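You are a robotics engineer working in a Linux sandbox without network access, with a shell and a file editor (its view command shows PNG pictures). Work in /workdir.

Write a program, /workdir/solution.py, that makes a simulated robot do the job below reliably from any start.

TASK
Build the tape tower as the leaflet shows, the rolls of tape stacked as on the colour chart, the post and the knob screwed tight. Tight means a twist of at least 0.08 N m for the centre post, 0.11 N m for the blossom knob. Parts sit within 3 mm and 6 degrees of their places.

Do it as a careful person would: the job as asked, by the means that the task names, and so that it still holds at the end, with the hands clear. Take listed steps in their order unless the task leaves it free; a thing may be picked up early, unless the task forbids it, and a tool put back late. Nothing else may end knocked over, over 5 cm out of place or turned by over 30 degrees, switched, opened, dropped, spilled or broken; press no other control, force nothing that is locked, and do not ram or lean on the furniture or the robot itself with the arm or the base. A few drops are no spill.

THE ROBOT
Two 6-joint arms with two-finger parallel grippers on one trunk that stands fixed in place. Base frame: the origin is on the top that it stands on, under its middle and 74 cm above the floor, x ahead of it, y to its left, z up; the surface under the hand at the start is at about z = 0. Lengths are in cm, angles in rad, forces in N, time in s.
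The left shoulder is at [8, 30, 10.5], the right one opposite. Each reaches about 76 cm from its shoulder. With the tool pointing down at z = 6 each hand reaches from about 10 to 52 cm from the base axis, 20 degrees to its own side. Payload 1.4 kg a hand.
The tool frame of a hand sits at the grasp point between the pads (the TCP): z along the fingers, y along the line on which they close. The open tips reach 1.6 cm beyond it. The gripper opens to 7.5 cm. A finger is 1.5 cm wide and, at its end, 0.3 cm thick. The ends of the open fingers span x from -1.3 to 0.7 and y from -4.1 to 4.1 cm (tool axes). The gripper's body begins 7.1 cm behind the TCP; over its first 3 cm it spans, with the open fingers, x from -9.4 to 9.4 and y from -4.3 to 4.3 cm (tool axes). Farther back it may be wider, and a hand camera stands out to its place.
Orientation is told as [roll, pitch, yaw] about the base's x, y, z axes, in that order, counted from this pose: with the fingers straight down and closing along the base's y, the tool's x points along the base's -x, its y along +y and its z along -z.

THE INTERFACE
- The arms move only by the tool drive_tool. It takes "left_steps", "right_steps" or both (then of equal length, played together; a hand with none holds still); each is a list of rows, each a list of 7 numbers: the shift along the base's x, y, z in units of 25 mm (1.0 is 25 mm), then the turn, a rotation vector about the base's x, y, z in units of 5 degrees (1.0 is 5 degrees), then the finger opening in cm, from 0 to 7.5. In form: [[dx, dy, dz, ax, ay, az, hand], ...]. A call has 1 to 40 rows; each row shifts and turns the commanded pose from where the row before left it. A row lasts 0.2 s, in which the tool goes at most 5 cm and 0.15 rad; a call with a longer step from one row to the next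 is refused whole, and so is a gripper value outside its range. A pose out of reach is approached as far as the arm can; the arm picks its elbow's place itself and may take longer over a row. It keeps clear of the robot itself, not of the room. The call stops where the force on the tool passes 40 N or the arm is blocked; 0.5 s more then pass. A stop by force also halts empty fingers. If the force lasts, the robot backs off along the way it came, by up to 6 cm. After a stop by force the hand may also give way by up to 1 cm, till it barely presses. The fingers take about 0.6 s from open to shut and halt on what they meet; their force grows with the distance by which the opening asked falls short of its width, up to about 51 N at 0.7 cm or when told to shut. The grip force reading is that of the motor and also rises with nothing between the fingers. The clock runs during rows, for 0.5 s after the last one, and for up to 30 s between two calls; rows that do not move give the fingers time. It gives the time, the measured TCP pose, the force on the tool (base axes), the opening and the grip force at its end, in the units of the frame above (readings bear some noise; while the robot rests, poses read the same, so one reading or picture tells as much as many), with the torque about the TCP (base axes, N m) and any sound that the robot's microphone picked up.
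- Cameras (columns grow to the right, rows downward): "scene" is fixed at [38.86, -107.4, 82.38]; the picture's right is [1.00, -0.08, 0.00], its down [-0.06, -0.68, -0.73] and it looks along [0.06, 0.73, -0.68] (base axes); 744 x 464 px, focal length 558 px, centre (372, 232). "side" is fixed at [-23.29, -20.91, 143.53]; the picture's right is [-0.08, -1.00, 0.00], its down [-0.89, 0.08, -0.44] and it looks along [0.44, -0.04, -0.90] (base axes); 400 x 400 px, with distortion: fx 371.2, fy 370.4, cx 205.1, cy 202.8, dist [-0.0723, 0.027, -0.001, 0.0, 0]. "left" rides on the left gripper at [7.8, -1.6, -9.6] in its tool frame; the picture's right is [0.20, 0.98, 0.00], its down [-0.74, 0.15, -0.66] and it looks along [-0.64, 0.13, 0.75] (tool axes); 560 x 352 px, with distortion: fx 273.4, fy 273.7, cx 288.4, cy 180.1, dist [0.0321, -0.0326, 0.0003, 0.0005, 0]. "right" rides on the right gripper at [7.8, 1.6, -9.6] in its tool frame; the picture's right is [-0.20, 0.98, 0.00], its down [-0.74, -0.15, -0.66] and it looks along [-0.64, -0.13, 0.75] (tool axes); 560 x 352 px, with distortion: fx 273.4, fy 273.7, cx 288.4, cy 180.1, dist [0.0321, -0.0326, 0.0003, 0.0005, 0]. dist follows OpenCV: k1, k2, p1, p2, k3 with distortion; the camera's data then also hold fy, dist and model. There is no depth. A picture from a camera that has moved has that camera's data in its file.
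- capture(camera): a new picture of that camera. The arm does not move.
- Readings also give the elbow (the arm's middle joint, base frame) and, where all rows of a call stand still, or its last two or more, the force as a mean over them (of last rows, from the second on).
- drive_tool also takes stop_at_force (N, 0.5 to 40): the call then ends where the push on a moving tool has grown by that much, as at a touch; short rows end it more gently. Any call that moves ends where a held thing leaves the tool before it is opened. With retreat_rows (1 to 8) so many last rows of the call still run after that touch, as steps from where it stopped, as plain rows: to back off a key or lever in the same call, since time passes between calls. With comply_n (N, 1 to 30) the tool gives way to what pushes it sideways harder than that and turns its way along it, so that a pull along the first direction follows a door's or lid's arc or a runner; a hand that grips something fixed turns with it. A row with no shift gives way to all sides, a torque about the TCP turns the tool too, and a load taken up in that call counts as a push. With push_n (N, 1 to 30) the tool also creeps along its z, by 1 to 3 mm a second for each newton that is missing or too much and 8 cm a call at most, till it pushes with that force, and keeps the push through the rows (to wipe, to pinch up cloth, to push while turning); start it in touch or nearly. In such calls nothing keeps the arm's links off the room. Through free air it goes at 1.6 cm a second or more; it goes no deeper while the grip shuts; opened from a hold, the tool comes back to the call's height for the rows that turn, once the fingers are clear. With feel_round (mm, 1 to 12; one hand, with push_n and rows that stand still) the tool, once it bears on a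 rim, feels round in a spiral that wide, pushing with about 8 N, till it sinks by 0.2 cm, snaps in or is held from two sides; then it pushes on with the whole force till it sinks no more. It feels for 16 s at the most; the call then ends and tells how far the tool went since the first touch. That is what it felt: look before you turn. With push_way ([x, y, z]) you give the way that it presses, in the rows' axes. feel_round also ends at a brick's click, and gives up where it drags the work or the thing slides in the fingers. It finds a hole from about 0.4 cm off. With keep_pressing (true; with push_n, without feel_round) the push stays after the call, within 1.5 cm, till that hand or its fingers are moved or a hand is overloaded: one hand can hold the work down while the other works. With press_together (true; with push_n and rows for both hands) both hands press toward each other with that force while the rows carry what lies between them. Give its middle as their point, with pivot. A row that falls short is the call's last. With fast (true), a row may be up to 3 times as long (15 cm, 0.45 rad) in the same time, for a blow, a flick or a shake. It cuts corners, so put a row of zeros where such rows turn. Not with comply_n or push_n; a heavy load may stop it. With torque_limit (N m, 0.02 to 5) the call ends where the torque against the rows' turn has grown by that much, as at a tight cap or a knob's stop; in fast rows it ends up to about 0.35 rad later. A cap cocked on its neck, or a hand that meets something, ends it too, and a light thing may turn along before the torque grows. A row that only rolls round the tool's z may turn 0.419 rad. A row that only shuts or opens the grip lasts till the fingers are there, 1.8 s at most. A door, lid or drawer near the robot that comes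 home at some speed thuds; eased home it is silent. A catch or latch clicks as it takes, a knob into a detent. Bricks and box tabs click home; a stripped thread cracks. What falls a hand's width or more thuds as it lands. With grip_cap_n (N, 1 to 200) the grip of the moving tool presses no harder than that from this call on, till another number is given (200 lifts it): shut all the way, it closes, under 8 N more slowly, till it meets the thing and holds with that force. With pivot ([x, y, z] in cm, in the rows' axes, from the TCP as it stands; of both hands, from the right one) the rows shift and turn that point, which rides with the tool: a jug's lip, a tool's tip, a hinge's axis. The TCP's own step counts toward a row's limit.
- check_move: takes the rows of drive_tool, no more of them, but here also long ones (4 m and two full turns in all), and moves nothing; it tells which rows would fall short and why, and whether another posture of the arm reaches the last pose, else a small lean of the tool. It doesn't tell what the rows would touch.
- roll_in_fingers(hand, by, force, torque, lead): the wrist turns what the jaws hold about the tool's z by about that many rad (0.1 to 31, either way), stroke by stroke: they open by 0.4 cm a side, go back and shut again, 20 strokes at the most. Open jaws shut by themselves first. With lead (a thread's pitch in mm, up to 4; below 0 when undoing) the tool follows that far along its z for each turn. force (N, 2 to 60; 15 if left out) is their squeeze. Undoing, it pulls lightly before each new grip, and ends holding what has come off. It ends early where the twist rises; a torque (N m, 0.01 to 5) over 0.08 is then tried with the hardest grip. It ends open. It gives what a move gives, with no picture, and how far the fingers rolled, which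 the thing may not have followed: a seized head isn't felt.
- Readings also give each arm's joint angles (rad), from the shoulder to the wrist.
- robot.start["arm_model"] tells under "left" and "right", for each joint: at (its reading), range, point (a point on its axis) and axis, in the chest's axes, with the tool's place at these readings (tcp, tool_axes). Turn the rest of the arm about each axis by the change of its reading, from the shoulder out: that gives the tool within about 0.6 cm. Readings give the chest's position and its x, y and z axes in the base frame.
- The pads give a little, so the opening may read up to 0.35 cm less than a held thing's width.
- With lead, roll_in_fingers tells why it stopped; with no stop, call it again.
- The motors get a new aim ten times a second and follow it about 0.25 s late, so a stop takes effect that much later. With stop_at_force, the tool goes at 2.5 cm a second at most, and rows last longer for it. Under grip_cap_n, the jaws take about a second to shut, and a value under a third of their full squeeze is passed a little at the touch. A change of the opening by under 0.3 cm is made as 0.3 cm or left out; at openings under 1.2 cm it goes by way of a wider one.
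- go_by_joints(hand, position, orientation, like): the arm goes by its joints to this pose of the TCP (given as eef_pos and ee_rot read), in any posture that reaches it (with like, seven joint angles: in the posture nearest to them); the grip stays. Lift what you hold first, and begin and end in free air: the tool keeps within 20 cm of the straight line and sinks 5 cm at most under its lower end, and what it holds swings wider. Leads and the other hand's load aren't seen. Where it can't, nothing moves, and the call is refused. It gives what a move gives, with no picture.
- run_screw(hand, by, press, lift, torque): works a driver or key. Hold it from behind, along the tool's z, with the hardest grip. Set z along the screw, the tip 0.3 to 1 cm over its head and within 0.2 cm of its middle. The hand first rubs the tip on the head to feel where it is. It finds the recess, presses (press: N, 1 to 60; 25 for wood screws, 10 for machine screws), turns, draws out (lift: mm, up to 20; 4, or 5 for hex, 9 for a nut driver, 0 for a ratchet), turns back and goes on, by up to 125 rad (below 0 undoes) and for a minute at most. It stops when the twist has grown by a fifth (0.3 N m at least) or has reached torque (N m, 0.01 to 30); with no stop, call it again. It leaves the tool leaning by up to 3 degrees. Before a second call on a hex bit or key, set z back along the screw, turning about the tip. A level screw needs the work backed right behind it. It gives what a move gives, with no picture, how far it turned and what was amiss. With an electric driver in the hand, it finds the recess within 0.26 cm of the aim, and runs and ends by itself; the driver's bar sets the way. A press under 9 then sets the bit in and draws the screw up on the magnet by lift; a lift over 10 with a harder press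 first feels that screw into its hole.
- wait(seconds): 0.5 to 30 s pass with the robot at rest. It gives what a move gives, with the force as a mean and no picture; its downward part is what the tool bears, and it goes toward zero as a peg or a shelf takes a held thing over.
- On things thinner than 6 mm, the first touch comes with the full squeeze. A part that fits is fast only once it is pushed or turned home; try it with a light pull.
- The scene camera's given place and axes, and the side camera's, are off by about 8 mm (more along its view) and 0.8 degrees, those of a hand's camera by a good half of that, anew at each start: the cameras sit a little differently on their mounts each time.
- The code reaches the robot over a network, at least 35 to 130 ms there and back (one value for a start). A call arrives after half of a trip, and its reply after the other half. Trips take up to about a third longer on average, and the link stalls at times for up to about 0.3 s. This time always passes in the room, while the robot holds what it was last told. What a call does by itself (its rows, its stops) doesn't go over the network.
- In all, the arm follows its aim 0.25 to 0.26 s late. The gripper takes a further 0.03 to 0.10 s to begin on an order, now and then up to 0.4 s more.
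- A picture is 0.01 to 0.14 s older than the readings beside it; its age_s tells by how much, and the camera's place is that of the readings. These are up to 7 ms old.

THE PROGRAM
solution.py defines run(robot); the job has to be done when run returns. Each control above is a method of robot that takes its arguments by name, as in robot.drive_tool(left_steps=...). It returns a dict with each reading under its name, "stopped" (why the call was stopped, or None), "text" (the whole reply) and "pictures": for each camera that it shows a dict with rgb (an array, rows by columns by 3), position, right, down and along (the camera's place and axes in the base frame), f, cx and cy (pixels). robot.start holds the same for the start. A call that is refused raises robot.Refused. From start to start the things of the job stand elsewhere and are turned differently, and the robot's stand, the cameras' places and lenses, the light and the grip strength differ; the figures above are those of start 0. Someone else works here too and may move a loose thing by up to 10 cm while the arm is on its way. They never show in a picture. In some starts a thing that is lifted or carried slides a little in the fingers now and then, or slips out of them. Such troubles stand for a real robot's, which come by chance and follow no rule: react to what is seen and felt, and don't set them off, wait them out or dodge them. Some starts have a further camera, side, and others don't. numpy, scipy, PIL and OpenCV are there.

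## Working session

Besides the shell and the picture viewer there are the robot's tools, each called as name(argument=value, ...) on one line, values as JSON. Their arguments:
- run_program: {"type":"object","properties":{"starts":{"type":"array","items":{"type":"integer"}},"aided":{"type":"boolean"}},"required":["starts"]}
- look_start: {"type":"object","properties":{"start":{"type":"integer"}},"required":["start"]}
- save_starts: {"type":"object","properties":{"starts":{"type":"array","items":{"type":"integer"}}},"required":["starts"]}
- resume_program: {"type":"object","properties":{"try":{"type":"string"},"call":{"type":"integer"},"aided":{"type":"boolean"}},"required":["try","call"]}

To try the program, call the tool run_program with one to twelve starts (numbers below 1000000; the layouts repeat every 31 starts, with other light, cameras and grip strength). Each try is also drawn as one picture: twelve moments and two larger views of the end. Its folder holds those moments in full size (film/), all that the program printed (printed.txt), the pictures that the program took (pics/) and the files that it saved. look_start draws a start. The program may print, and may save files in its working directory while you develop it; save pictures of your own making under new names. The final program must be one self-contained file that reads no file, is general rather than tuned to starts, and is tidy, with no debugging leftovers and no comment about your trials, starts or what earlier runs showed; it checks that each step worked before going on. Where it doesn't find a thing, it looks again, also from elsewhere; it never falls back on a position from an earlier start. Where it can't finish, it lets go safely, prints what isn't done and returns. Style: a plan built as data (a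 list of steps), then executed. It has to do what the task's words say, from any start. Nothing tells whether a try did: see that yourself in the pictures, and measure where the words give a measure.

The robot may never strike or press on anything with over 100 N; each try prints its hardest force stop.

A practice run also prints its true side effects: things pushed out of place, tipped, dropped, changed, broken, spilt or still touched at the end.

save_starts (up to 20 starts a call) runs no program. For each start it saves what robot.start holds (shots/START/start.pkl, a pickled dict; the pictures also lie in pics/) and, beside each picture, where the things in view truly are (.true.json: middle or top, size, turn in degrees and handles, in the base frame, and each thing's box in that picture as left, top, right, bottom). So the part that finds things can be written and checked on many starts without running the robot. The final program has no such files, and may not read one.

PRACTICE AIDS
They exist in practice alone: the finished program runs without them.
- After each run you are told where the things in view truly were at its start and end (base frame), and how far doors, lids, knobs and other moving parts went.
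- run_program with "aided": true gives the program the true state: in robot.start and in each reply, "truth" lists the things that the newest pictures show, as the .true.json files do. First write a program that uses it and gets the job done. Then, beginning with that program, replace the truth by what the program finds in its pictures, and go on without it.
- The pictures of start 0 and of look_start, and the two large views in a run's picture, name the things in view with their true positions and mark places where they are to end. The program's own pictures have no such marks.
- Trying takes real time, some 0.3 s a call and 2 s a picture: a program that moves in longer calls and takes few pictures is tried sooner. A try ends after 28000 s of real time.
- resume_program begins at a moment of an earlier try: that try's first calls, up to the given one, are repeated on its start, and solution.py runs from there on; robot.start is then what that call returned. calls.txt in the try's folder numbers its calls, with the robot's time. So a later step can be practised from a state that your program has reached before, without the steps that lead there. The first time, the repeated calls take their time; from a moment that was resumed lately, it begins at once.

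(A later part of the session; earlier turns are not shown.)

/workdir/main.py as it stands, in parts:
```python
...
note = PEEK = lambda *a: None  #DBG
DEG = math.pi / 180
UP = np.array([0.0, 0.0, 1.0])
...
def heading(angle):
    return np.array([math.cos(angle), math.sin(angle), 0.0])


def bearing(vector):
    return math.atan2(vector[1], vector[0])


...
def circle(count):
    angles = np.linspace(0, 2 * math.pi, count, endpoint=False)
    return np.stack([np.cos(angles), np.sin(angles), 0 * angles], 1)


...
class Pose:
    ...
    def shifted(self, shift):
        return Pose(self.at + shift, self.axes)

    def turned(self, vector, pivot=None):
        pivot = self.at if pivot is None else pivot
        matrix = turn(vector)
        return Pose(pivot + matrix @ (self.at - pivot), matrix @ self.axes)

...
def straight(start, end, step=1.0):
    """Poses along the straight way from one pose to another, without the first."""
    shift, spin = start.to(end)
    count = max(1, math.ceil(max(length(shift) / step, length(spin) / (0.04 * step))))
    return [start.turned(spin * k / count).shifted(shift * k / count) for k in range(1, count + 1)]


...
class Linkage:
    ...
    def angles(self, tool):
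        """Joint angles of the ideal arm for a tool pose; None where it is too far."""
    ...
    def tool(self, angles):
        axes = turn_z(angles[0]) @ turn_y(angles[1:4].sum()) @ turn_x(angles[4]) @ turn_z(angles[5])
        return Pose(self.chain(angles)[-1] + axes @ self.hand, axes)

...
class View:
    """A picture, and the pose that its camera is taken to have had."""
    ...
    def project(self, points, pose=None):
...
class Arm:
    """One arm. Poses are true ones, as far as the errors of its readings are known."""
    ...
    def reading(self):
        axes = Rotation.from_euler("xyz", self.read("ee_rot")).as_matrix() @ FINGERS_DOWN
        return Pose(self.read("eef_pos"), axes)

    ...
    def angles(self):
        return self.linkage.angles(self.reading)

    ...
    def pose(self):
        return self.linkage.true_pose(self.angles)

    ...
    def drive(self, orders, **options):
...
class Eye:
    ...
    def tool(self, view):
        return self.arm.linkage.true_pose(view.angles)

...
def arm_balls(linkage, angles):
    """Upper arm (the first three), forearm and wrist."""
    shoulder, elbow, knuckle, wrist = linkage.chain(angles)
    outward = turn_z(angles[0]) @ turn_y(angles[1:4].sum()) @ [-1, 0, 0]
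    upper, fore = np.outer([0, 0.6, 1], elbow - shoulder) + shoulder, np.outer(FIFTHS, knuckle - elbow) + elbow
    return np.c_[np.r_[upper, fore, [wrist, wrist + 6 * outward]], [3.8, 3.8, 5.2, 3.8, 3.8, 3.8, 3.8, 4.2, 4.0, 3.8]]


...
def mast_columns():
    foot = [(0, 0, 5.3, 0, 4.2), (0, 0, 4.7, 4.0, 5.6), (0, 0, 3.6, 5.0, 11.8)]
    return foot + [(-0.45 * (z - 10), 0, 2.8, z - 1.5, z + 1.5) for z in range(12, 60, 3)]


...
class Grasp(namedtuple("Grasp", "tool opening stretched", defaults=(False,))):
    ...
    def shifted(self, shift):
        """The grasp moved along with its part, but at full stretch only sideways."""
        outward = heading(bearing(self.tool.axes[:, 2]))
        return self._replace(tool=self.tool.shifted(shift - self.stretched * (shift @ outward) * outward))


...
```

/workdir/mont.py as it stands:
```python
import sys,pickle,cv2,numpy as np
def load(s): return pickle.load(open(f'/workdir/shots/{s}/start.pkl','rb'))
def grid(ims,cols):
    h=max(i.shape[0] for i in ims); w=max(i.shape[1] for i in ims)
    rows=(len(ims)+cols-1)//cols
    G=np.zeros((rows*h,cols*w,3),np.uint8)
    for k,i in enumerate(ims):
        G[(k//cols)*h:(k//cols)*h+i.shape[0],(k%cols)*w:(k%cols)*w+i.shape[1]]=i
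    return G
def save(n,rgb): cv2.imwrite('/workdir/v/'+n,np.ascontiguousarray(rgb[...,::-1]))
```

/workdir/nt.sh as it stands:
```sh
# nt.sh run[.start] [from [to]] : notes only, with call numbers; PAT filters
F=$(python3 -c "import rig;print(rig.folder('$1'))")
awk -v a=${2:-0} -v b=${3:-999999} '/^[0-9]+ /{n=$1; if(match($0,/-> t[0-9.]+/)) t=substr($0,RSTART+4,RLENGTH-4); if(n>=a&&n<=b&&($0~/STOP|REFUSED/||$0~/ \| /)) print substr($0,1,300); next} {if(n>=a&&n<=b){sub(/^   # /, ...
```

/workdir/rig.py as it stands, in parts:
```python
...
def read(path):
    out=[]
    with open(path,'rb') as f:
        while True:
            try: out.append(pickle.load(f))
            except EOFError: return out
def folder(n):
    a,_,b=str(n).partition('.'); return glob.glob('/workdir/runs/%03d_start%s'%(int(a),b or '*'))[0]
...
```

resume_program(try="048_start71", call=536)

```text
start 71: the program ran to its end; ended at 621 s after 2 calls; force stops 0; side effects: none; picture: runs/049_start71/film.png
truly, at the start (base frame, cm): wooden spindle middle [37.0, 34.9, 3.8], turned 93.0 degrees; wooden spindle middle [59.3, 14.7, 3.8], turned -105.0 degrees; wooden spindle middle [82.6, 37.1, 3.8], turned -7.0 degrees; red tape roll middle [57.6, 59.0, 0.8], turned -37.0 degrees; orange tape roll middle [19.5, 6.2, 0.8], turned 124.0 degrees; yellow tape roll middle [75.7, 38.4, 0.8], turned -40.0 degrees; white tape roll middle [2.7, 17.4, 0.8], turned 111.0 degrees; blue tape roll middle [48.7, 10.1, 0.8], turned -4.0 degrees; teal tape roll middle [51.6, 34.9, 0.8], turned -48.0 degrees; green tape roll middle [14.1, 13.8, 0.8], turned 69.0 degrees; grey tape roll middle [42.0, 45.0, 0.8], turned 64.0 degrees; black tape roll middle [55.0, 26.2, 0.8], turned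 41.0 degrees; brown tape roll middle [24.8, 33.6, 0.8], turned -131.0 degrees; purple tape roll middle [24.1, 17.4, 0.8], turned 161.0 degrees; pink tape roll middle [44.6, 2.2, 0.8], turned -145.0 degrees; pink top plate middle [32.1, -2.6, 1.0], turned 48.0 degrees
truly, at the end (base frame, cm): wooden spindle middle [46.4, 23.2, 5.8], turned 73.0 degrees; wooden spindle middle [40.5, 17.3, 5.8], turned -93.0 degrees; wooden spindle middle [38.3, 25.3, 5.8], turned -33.0 degrees; red tape roll middle [46.4, 23.1, 2.8], turned -63.0 degrees; orange tape roll middle [46.5, 23.0, 4.3], turned 178.0 degrees; yellow tape roll middle [46.4, 23.1, 5.8], turned -46.0 degrees; white tape roll middle [2.7, 17.4, 0.8], turned 111.0 degrees; blue tape roll middle [48.7, 10.1, 0.8], turned -4.0 degrees; teal tape roll middle [51.6, 34.9, 0.8], turned -48.0 degrees; green tape roll middle [14.1, 13.8, 0.8], turned 69.0 degrees; grey tape roll middle [42.0, 45.0, 0.8], turned 64.0 degrees; black tape roll middle [55.0, 26.2, 0.8], turned 41.0 degrees; brown tape roll middle [24.8, 33.6, 0.8], turned -131.0 degrees; purple tape roll middle [24.1, 17.4, 0.8], turned 161.0 degrees; pink tape roll middle [44.6, 2.2, 0.8], turned -145.0 degrees; pink top plate middle [32.1, -2.6, 1.0], turned 48.0 degrees
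```

```bash
cd /workdir && ls runs/049_start71/pics runs/049_start71/film; python3 - <<'E'
import cv2,numpy as np,glob
from mont import grid
ims=[cv2.imread(f) for f in sorted(glob.glob('runs/049_start71/pics/*.png')) if 'scene' in f or 'side' in f][-2:]
f=cv2.imread('runs/049_start71/film.png'); print(f.shape,[i.shape for i in ims])
cv2.imwrite('v/a.png',f[-f.shape[0]*2//5:])
cv2.imwrite('v/b.png',np.hstack([cv2.resize(i,(int(i.shape[1]*800/i.shape[0]),800),interpolation=cv2.INTER_CUBIC) for i in ims]))
E
```

```text
runs/049_start71/film:
00_0s.png
01_28s.png
02_74s.png
03_104s.png
04_135s.png
05_168s.png
06_211s.png
07_262s.png
08_324s.png
09_422s.png
10_523s.png
11_621s.png

runs/049_start71/pics:
582_scene.json
582_scene.png
583_side.json
583_side.png
(1000, 1280, 3) [(464, 744, 3), (400, 400, 3)]
```

View /workdir/v/a.png

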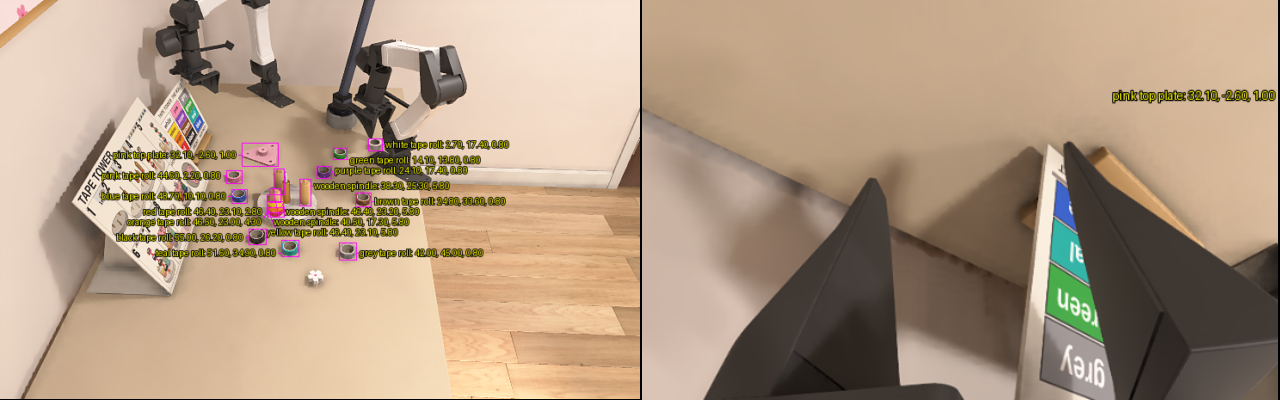

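View /workdir/v/b.png

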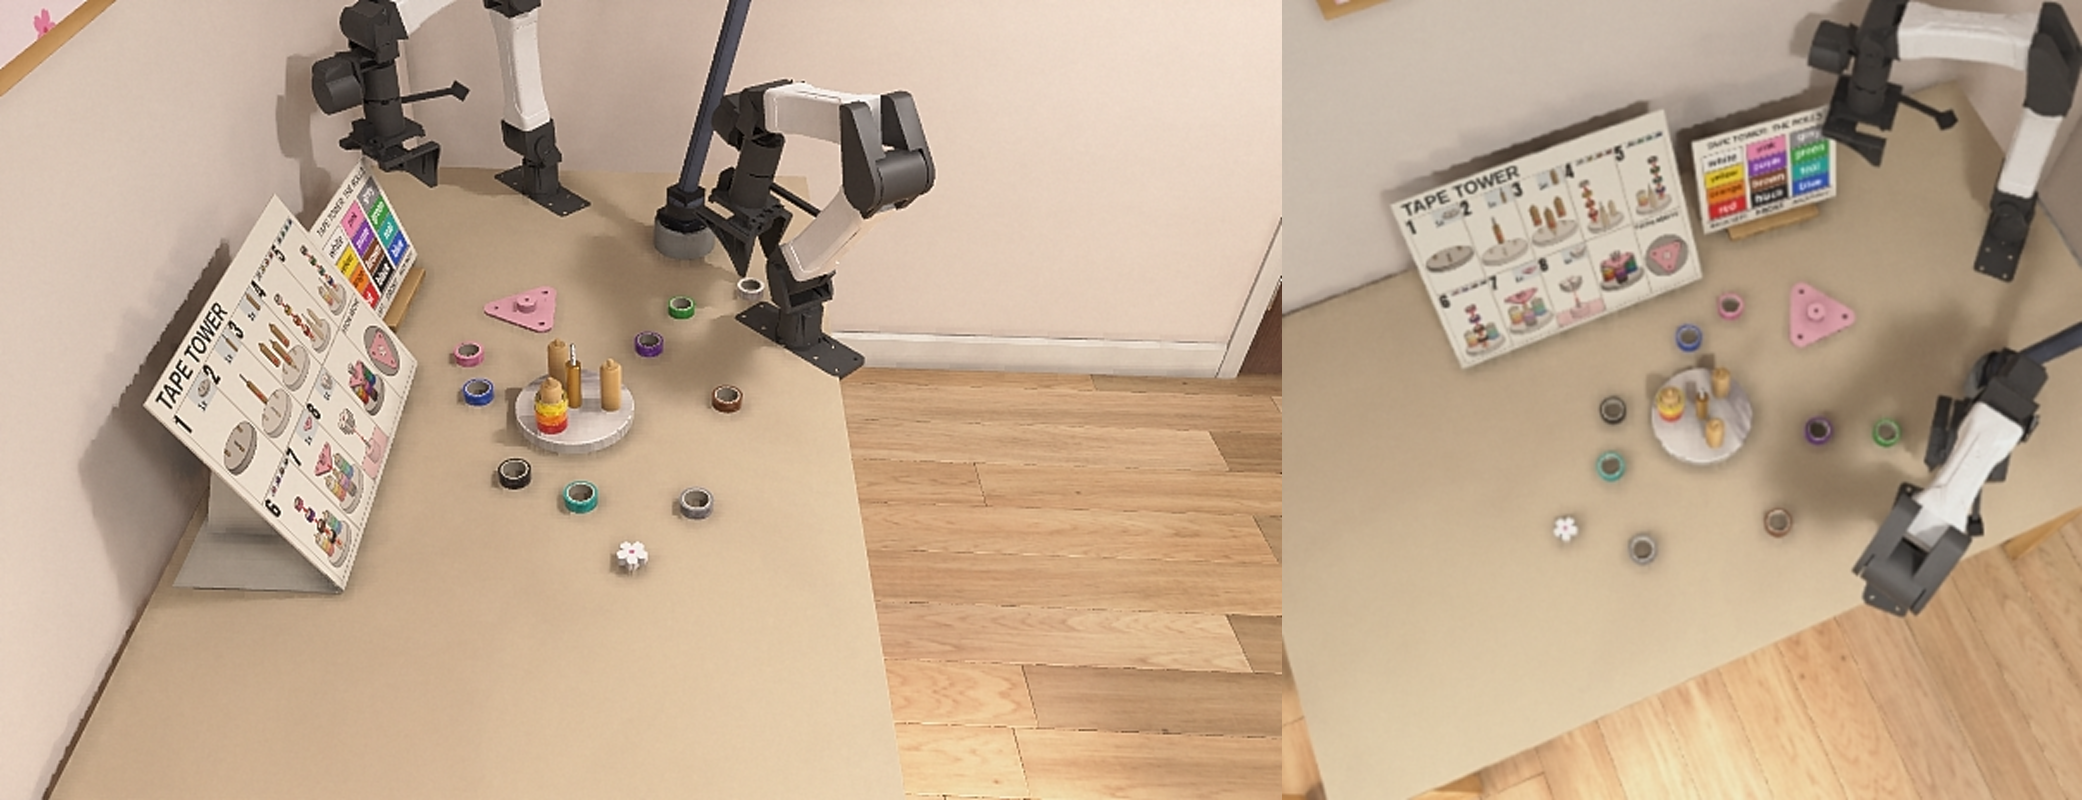

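```bash
cd /workdir && export OMP_NUM_THREADS=1; cat > t66.py <<'E'
import rig,sys; from main import *
from mont import save,grid
t=rig.read(rig.folder('49.71')+'/tape.pkl')
class R: start=t[0][2]
ims=[]
for n,box in ((537,(160,0,480,200)),(538,(200,0,400,300))):
    pic=list(t[n][2]['pictures'].values())[0]; v=View(pic); S=4 if n==537 else 3
    im=cv2.resize(pic['rgb'],None,fx=S,fy=S,interpolation=cv2.INTER_CUBIC).copy()
    def ball(b,c):
        p=(v.project(np.array(b[:3]))+.5)*S; d=(np.array(b[:3])-v.pose.at)@v.pose.axes[:,2]; cv2.circle(im,tuple(p.astype(int).tolist()),max(1,int(b[3]*v.focal[0]/d*S)),c,1)
    for side in ('left','right'):
        a=Arm(R,side); a.reply=t[536][2]
        for b in arm_balls(a.linkage,a.angles)[-3:]: ball(b,(0,255,0))
        print(side,arm_balls(a.linkage,a.angles)[-3:].round(1))
    for c in mast_columns()[3:]: ball((c[0],c[1],c[3]+1.5,c[2]),(255,0,0))
    ims.append(im[box[1]*S:box[3]*S,box[0]*S:box[2]*S][:800])
save('a.png',np.hstack(ims))
E
python3 t66.py
```

```text
left [[ 1.5 17.8 32.   4.2]
 [ 0.9 16.1 24.8  4. ]
 [-1.2 10.7 26.2  3.8]]
right [[ 35.5 -29.8  36.4   4.2]
 [ 35.4 -29.8  29.    4. ]
 [ 41.4 -29.8  28.9   3.8]]
left [[ 1.5 17.8 32.   4.2]
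 [ 0.9 16.1 24.8  4. ]
 [-1.2 10.7 26.2  3.8]]
right [[ 35.5 -29.8  36.4   4.2]
 [ 35.4 -29.8  29.    4. ]
 [ 41.4 -29.8  28.9   3.8]]
```

View /workdir/v/a.png

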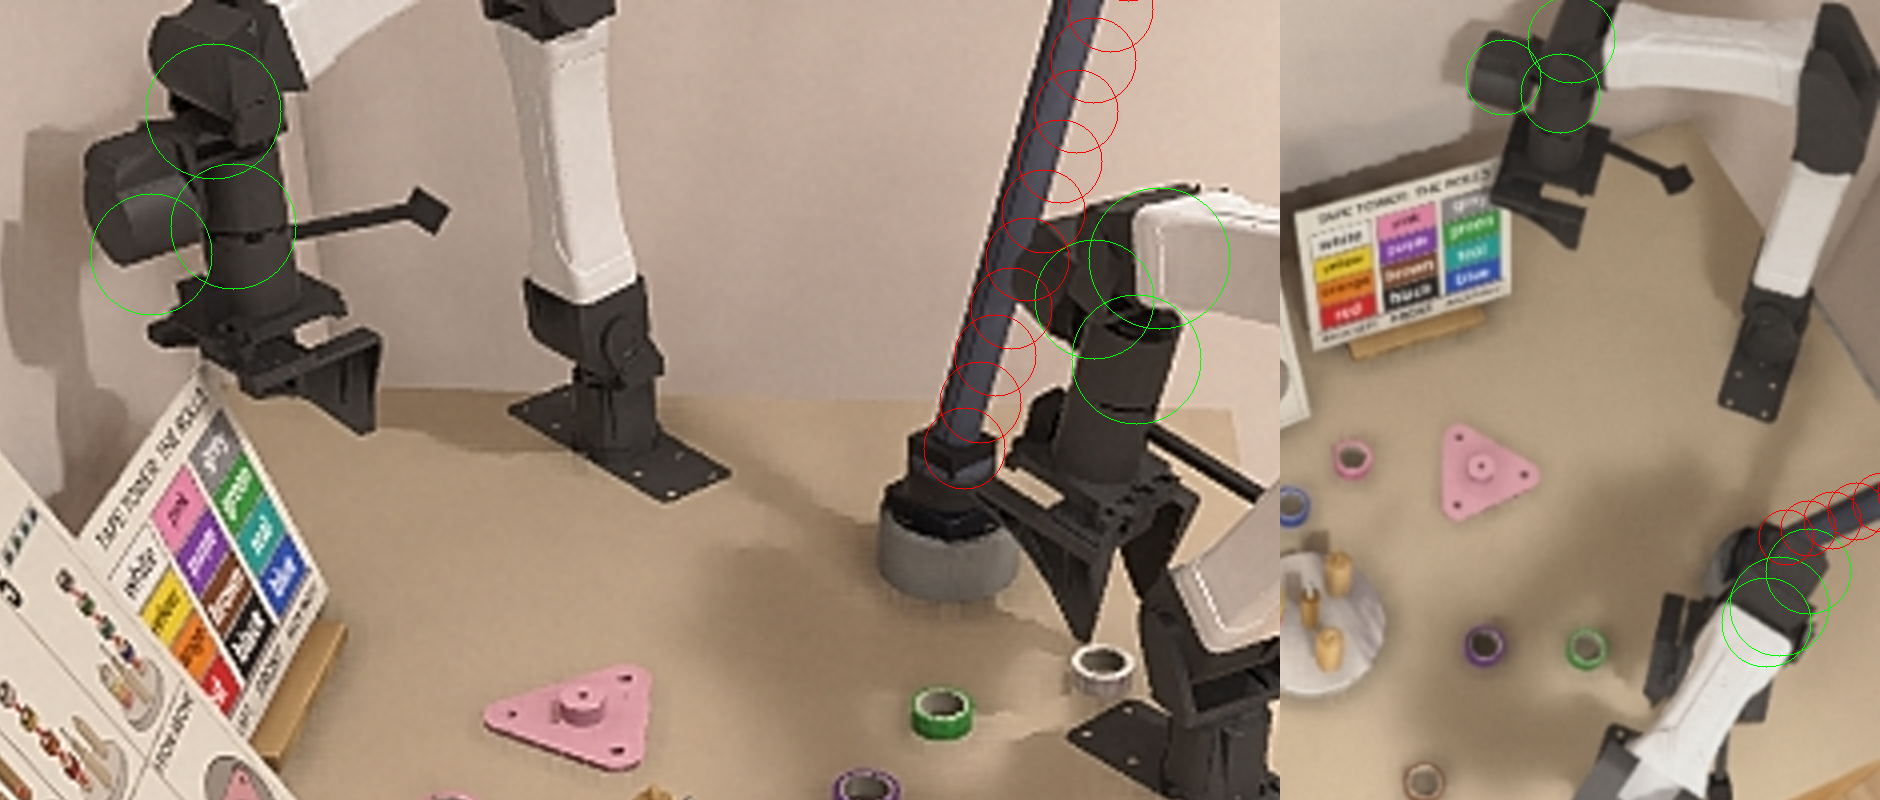

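```bash
cd /workdir && cat > hook.py <<'E'
import main
from main import *
def hook(b,plan,r):
    arm=b.arm; L=arm.linkage; arm.aim=arm.reading
    base=arm.reading; arm.drive(straight(arm.aim,base.shifted(5*UP),1.0))
    def probe(name,swing=0,tilt=0,roll=0,opening=6.6,out=0):
        side=heading(bearing(base.at-L.foot)+90*DEG)
        p=base.turned(side*tilt*DEG).shifted(out*heading(bearing(base.at-L.foot))); p=p.turned(p.axes[:,2]*roll*DEG); p=p.turned(UP*swing*DEG,L.foot)
        arm.opening=opening
        a0,a1=arm.angles,L.angles(p.shifted(5*UP))
        arm.drive([L.tool(a) for a in np.linspace(a0,a1,12)[1:]]); arm.drive([arm.aim]*3)
        try: arm.drive(straight(arm.aim,p.shifted(-3.2*UP),0.5),stop_at_force=12); why='free'
        except Trouble as e: why=str(e)[-90:]
        r.note('PROBE',name,arm.reading.at,arm.angles/DEG,arm.read('force'),arm.read('torque'),why)
        arm.drive(straight(arm.aim,p.shifted(5*UP),1.0))
    probe('same'); probe('shut',opening=0); probe('tilt',tilt=8); probe('roll',roll=28); probe('out2',out=1.5); probe('swing10',swing=10); probe('swing25',swing=25); probe('swing60',swing=60); probe('swing-8',swing=-8)
    return []
E
```

```text
(no output)
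```

resume_program(try="048_start71", call=536)

```text
start 71: the program ran to its end; ended at 706 s after 37 calls; force stops 0; side effects: none; picture: runs/050_start71/film.png
truly, at the start (base frame, cm): wooden spindle middle [37.0, 34.9, 3.8], turned 93.0 degrees; wooden spindle middle [59.3, 14.7, 3.8], turned -105.0 degrees; wooden spindle middle [82.6, 37.1, 3.8], turned -7.0 degrees; red tape roll middle [57.6, 59.0, 0.8], turned -37.0 degrees; orange tape roll middle [19.5, 6.2, 0.8], turned 124.0 degrees; yellow tape roll middle [75.7, 38.4, 0.8], turned -40.0 degrees; white tape roll middle [2.7, 17.4, 0.8], turned 111.0 degrees; blue tape roll middle [48.7, 10.1, 0.8], turned -4.0 degrees; teal tape roll middle [51.6, 34.9, 0.8], turned -48.0 degrees; green tape roll middle [14.1, 13.8, 0.8], turned 69.0 degrees; grey tape roll middle [42.0, 45.0, 0.8], turned 64.0 degrees; black tape roll middle [55.0, 26.2, 0.8], turned 41.0 degrees; brown tape roll middle [24.8, 33.6, 0.8], turned -131.0 degrees; purple tape roll middle [24.1, 17.4, 0.8], turned 161.0 degrees; pink tape roll middle [44.6, 2.2, 0.8], turned -145.0 degrees; pink top plate middle [32.1, -2.6, 1.0], turned 48.0 degrees
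truly, at the end (base frame, cm): wooden spindle middle [46.4, 23.2, 5.8], turned 73.0 degrees; wooden spindle middle [40.5, 17.3, 5.8], turned -93.0 degrees; wooden spindle middle [38.3, 25.3, 5.8], turned -33.0 degrees; red tape roll middle [46.4, 23.1, 2.8], turned -63.0 degrees; orange tape roll middle [46.5, 23.0, 4.3], turned 178.0 degrees; yellow tape roll middle [46.4, 23.1, 5.8], turned -46.0 degrees; white tape roll middle [2.7, 17.4, 0.8], turned 111.0 degrees; blue tape roll middle [48.7, 10.1, 0.8], turned -4.0 degrees; teal tape roll middle [51.6, 34.9, 0.8], turned -48.0 degrees; green tape roll middle [14.1, 13.8, 0.8], turned 69.0 degrees; grey tape roll middle [42.0, 45.0, 0.8], turned 64.0 degrees; black tape roll middle [55.0, 26.2, 0.8], turned 41.0 degrees; brown tape roll middle [24.8, 33.6, 0.8], turned -131.0 degrees; purple tape roll middle [24.1, 17.4, 0.8], turned 161.0 degrees; pink tape roll middle [44.6, 2.2, 0.8], turned -145.0 degrees; pink top plate middle [32.1, -2.6, 1.0], turned 48.0 degrees
```

```bash
cd /workdir && PAT='PROBE|CRASH' W=330 sh nt.sh 50.71 536 | cut -c1-330
```

```text
540 PROBE same [.77 15.85 8.] [-110.91 -32.08 123.15 75.44 -7.77 -28.6] [.6, .2, .8] [.01, -.06, -.01] robot's body); the commanded pose now lies on the row's line, as far along as the tool got
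544 PROBE shut [.28 15.63 4.6] [-110.42 -31.55 130.78 66.12 -6.03 -28.6] [-.5, -.1, 1.6] [.17, -.04, .05] free
548 PROBE tilt [.5 15.87 7.54] [-110.12 -24.14 120.08 77.59 -6.05 -28.02] [-.7, -.2, .5] [.04, -.01, .01] robot's body); the commanded pose now lies on the row's line, as far along as the tool got
552 PROBE roll [.8 15.67 10.81] [-117.28 -30.18 116.14 80.83 -8.66 -7.36] [.5, .0, .4] [.04, -.02, -.02] as was asked; the commanded pose now lies on the row's line, as far along as the tool got
556 PROBE out2 [.18 14.49 4.53] [-110.77 -27.56 128.98 64.7 -7.4 -28.53] [.0, -.2, .3] [.0, -.01, .01] free
560 PROBE swing10 [3.07 14.84 4.86] [-101.29 -31.98 130.39 66.76 -7.61 -28.87] [-1.1, -1.5, 3.1] [.24, -.05, .06] free
564 PROBE swing25 [7.02 14.95 4.66] [-86.29 -31.91 130.74 67.19 -7.47 -29.] [-.5, -.9, .8] [.02, .01, -.01] free
568 PROBE swing60 [15.46 18.33 4.66] [-51.26 -31.69 130.62 67.39 -7.54 -28.74] [2.1, -.9, 1.4] [-.02, .0, -.04] free
572 PROBE swing-8 [-1.2 16.81 8.04] [-118.91 -33. 123.52 75.3 -7.46 -28.6] [-.5, .8, .4] [.03, -.04, .01] robot's body); the commanded pose now lies on the row's line, as far along as the tool got
```

```bash
cd /workdir; ls; wc -l src/*; cat hook.py | head -60; cat resume.json
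```

```text
__pycache__
build.sh
cal13.pkl
cv
dev.py
e13.pkl
ed.py
exp1.py
exp2.py
exp3.py
exp4.py
exp5.py
exp6.py
exp7.py
exp8.py
exp9.py
fallback1.py
final.py
hook.py
hook_old.py
hook_peek.py
kin.py
kn
lay.py
main.py
mont.py
nt.sh
ov.py
pics
pics.py
prof.py
resume.json
rig.py
rp.py
runs
shots
sol_exp1.py
solution.py
src
start0
stub.py
sv
sv.py
t1.py
t10.py
t11.py
t12.py
t13.py
t14.py
t15.py
t16.py
t17.py
t18.py
t19.py
t2.py
t20.py
t21.py
t22.py
t23.py
t24.py
t25.py
t26.py
t27.py
t28.py
t29.py
t3.py
t30.py
t31.py
t32.py
t33.py
t34.py
t35.py
t36.py
t37.py
t38.py
t39.py
t4.py
t40.py
t41.py
t42.py
t43.py
t44.py
t45.py
t46.py
t47.py
t48.py
t49.py
t5.py
t50.py
t51.py
t52.py
t53.py
t54.py
t55.py
t56.py
t57.py
t58.py
t59.py
t6.py
t60.py
t61.py
t62.py
t63.py
t64.py
t65.py
t66.py
t7.py
t8.py
t9.py
top.py
tr.sh
v
vis0.py
xa.py
xb.py
xc.py
xd.py
xe.py
xk.py
xp.py
xq.py
xr.py
xs.py
xt.py
xu.py
zoom.py
   264 src/p1_base.py
   521 src/p2_vision.py
   200 src/p3_arm.py
   169 src/p4_room.py
   253 src/p5_bench.py
   117 src/p6_look.py
   208 src/p7_plan.py
   494 src/p8_build.py
    75 src/p9_job.py
  2301 total
import main
from main import *
def hook(b,plan,r):
    arm=b.arm; L=arm.linkage; arm.aim=arm.reading
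    base=arm.reading; arm.drive(straight(arm.aim,base.shifted(5*UP),1.0))
    def probe(name,swing=0,tilt=0,roll=0,opening=6.6,out=0):
        side=heading(bearing(base.at-L.foot)+90*DEG)
        p=base.turned(side*tilt*DEG).shifted(out*heading(bearing(base.at-L.foot))); p=p.turned(p.axes[:,2]*roll*DEG); p=p.turned(UP*swing*DEG,L.foot)
        arm.opening=opening
        a0,a1=arm.angles,L.angles(p.shifted(5*UP))
        arm.drive([L.tool(a) for a in np.linspace(a0,a1,12)[1:]]); arm.drive([arm.aim]*3)
        try: arm.drive(straight(arm.aim,p.shifted(-3.2*UP),0.5),stop_at_force=12); why='free'
        except Trouble as e: why=str(e)[-90:]
        r.note('PROBE',name,arm.reading.at,arm.angles/DEG,arm.read('force'),arm.read('torque'),why)
        arm.drive(straight(arm.aim,p.shifted(5*UP),1.0))
    probe('same'); probe('shut',opening=0); probe('tilt',tilt=8); probe('roll',roll=28); probe('out2',out=1.5); probe('swing10',swing=10); probe('swing25',swing=25); probe('swing60',swing=60); probe('swing-8',swing=-8)
    return []
["48.71",536]
```

```bash
cd /workdir; cat src/p4*
```

```text
# ------------------------------------------------------- keeping clear of things

# The hand and the arm are balls (x, y, z, radius). All that stands in the room,
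# but for the boards, is made of upright columns (x, y, radius, foot, top).

FIFTHS = np.linspace(0.2, 1, 5)


@functools.lru_cache(maxsize=None)
def hand_balls(opening, camera):
    """The camera with its bracket (the first five), the fingers and the gripper's body, in tool axes."""
    balls = [(camera[0] + 0.2, camera[1], camera[2] - 0.5, 2.2)]
    balls += [(x, camera[1] * x / camera[0], -10.8, 1.0) for x in (1.0, 2.5, 4.0, 5.5)]
    for z in (1.55, 0.8, 0.0, -0.7, -1.5, -2.4, -3.3, -4.2, -5.2, -6.2):
        back = np.interp(-z, [-1.55, 0.7, 4.0, 6.2], [0.65, 2.3, 4.5, 6.5])
        thick = np.interp(-z, [-1.55, 1.4, 5.0], [0.3, 0.7, 2.5])
        balls += [(x, side * (opening / 2 + y), z, 0.0) for x in np.linspace(-back, 0.55, math.ceil(back / 1.1) + 1)
                  for y in (0, thick) for side in (-1, 1)]
    balls += [(x, y, -7.3, 1.1) for x in np.linspace(-8.4, -0.4, 7) for y in np.linspace(-3.3, 3.3, 6)]
    balls += [(x, y, -9.3, 1.6) for x in (-7.9, -4.4, -0.9) for y in (-2.8, 0, 2.8)]
    return np.array(balls + [(-4.4, 0, z, 4.0) for z in (-11.5, -15.0)])


def arm_balls(linkage, angles):
    """Upper arm (the first three), forearm and wrist."""
    shoulder, elbow, knuckle, wrist = linkage.chain(angles)
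    outward = turn_z(angles[0]) @ turn_y(angles[1:4].sum()) @ [-1, 0, 0]
    upper, fore = np.outer([0, 0.6, 1], elbow - shoulder) + shoulder, np.outer(FIFTHS, knuckle - elbow) + elbow
    return np.c_[np.r_[upper, fore, [wrist, wrist + 6 * outward]], [3.8, 3.8, 5.2, 3.8, 3.8, 3.8, 3.8, 4.2, 4.0, 3.8]]


def line_gaps(balls, start, end):
    """For each set of balls, how far it stays from its own stretch of a line."""
    along, offsets = (end - start)[..., None, :], balls[..., :3] - start[..., None, :]
    share = np.clip((offsets * along).sum(-1) / (along ** 2).sum(-1), 0, 1)
    return (np.linalg.norm(offsets - share[..., None] * along, axis=-1) - balls[..., 3]).min(-1)


def carried(pose, balls):
    return np.c_[pose.place(balls[:, :3]), balls[:, 3]]


def ball_columns(balls):
    return [(x, y, radius, z - radius, z + radius) for x, y, z, radius in balls]


def arm_columns(eye):
    """An arm that stands still, with its hand and its pedestal."""
    arm = eye.arm
    hand = [(-1, y, z, 2.4 - 0.15 * z) for y in (-4, 4) for z in (0, -4)]
    hand += [(-4.4, 0, -9, 6.0), (-4.4, 0, -14, 4.2), (3, 0, -10.5, 2.2), (*eye.given.at, 2.8)]
    balls = np.r_[carried(arm.pose, np.array(hand)), arm_balls(arm.linkage, arm.angles)]
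    return ball_columns(balls) + pedestal_columns(arm.linkage.foot)


def part_columns(kind, pose):
    """The columns of a part; one that doesn't stand upright is a row of short ones."""
    columns = []
    for x, y, radius, foot, top in KINDS[kind].columns:
        if pose.lean < 15 * DEG:
            at = pose.place([x, y, foot])
            columns.append((at[0], at[1], radius, at[2], at[2] + top - foot))
        else:
            middles = pose.place([(x, y, z) for z in np.linspace(foot, top, math.ceil((top - foot) / radius) + 1)])
            columns += ball_columns([(*middle, radius) for middle in middles])
    return columns


def part_balls(kind, pose):
    """Points round a part, for when it is a hand's load."""
    rings = [circle(12) * radius + (x, y, z) for x, y, radius, foot, top in KINDS[kind].columns
             for z in np.linspace(foot, top, math.ceil((top - foot) / 1.5) + 1)]
    return np.pad(pose.place(np.concatenate(rings)), ((0, 0), (0, 1)))


def pedestal_columns(foot):
    """An arm's pedestal and the plate that it is bolted to."""
    return [(foot[0], foot[1], 4.8, 0, 14.0)] + [(foot[0] + x, foot[1] + y, 2.2, 0, 0.9)
                                                for x in (-1.8, 1.8) for y in (-8.2, -5, 5, 8.2)]


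def mast_columns():
    foot = [(0, 0, 5.3, 0, 4.2), (0, 0, 4.7, 4.0, 5.6), (0, 0, 3.6, 5.0, 11.8)]
    return foot + [(-0.45 * (z - 10), 0, 2.8, z - 1.5, z + 1.5) for z in range(12, 60, 3)]


def column_gaps(balls, columns):
    """For each set of balls, how far it stays from the nearest column."""
    columns = np.reshape(columns, (-1, 5))
    low, high = (limit(balls[..., :3].reshape(-1, 3), 0) for limit in (np.min, np.max))
    reach = columns[:, 2:3] + 7
    columns = columns[((columns[:, :2] > low[:2] - reach) & (columns[:, :2] < high[:2] + reach)).all(1)
                      & (columns[:, 4] > low[2] - 7)]
    x, y, z, radius = (balls[..., k, None] for k in range(4))
    level = np.hypot(x - columns[:, 0], y - columns[:, 1]) - columns[:, 2]
    height = np.maximum(columns[:, 3] - z, z - columns[:, 4])
    gaps = np.hypot(np.maximum(level, 0), np.maximum(height, 0)) + np.minimum(np.maximum(level, height), 0)
    return (gaps - radius).min((1, 2), initial=9.0)


def board_distances(points, board):
    """How far points are from a board, taken with its stand and all the room behind it."""
    back, side, up = np.moveaxis(board.pose.inverse().place(points), -1, 0)
    face = up * math.sin(board.lean) - back * math.cos(board.lean)
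    return np.maximum.reduce([face, np.abs(side) - board.width / 2, up - board.height * math.cos(board.lean)])


class Space:
    """What one arm has to keep clear of, given its fingers' opening and its load.

    leeway is how much nearer to the upper arm the camera may come than is sure to be allowed.
    """

    LIFTS = np.array([(0, 0), (7, 0), (0, 8), (8, 8), (16, 0), (18, -12), (14, 14), (28, -18), (28, 0), (40, -20)]) * DEG

    def __init__(self, eye, columns, boards, opening=OPEN, load=(), floor=0.0, leeway=0.0):
        self.linkage, self.columns, self.boards = eye.arm.linkage, columns, boards
        self.floor, self.leeway = floor, leeway
        self.hand = np.r_[hand_balls(round(opening, 1), tuple(eye.given.at)), np.reshape(load, (-1, 4))]

    def gaps(self, postures, floor=True):
        """How far the hand, its load and the arm stay from everything, in each posture."""
        hand = np.array([carried(self.linkage.true_pose(angles), self.hand) for angles in postures])
        arm = np.array([arm_balls(self.linkage, angles) for angles in postures])
        whole = np.concatenate([hand, arm[:, 1:]], 1)
        foot = self.linkage.foot
        upper = arm[:, 0, :3], arm[:, 2, :3]
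        itself = np.minimum.reduce([line_gaps(hand[:, :5], *upper) - 5.0 + self.leeway, line_gaps(hand[:, 5:], *upper) - 5.0,
                                    line_gaps(hand, foot, foot + 7 * UP) - 5.7])
        gaps = [column_gaps(hand, self.columns + pedestal_columns(foot)[1:]), column_gaps(arm[:, 1:], self.columns),
                3 * itself]
        gaps += [(whole[..., 2] - whole[..., 3]).min(1) - self.floor] * floor
        gaps += [(board_distances(whole[..., :3], board) - whole[..., 3]).min(1) - 0.7 for board in self.boards]
        return np.min(gaps, 0)

    def gap(self, poses, floor=True, exact=True):
        """The least gap over some poses of the tool; minus infinity if one is out of reach."""
        postures = [self.linkage.solve(pose) if exact else self.linkage.posture(pose) for pose in poses]
        return -np.inf if any(angles is None for angles in postures) else self.gaps(postures, floor).min()

    def between(self, start, end, step=1.0):
        """Postures from one to another, each a row's length apart, without the first."""
        ends = [self.linkage.tool(angles) for angles in (start, (start + end) / 2, end)]
        moves = [a.to(b) for a, b in zip(ends, ends[1:])]
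        rows = 2 * max(max(length(shift) / 3.0, length(spin) / 0.11) for shift, spin in moves)
        return list(np.linspace(start, end, math.ceil(rows / step) + 2)[1:])

    def lifted(self, angles):
        """The posture itself, and some in which the hand is higher or nearer."""
        low, high = self.linkage.limits.T
        changes = [[0, -back, -stretch, back + stretch, 0, 0] for back, stretch in self.LIFTS[1:]]
        return [angles] + [np.clip(angles + change, np.maximum(low + 2 * DEG, [-4, -4, 12 * DEG, -4, -4, -4]), high - 2 * DEG)
                           for change in changes]

    def route(self, start, goal, margin=1.3):
        """Postures that lead clear of everything to a goal."""
        leave, arrive = np.minimum(self.gaps([start, goal]) - 0.15, margin)
        exits = [(a, way) for a in self.lifted(start) for way in [self.between(start, a, 0.6)] if self.gaps(way).min() > leave]
        entries = [(b, way) for b in self.lifted(goal) for way in [self.between(b, goal, 0.6)] if self.gaps(way).min() > arrive]
        pairs = sorted(itertools.product(exits, entries), key=lambda pair: len(pair[0][1]) + len(pair[1][1]))
        for (a, _), (b, _) in pairs:
            gaps = self.gaps(self.between(a, b, 0.6))
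            steps = np.arange(len(gaps)) * 0.25
            if (gaps > np.minimum.reduce([leave + steps, arrive + steps[::-1], np.full(len(gaps), margin)])).all():
                corners = [start] + [via for via in (a, b) if via is not start and via is not goal] + [goal]
                return [angles for ends in zip(corners, corners[1:]) for angles in self.between(*ends)]
        raise Trouble("no clear way")
```

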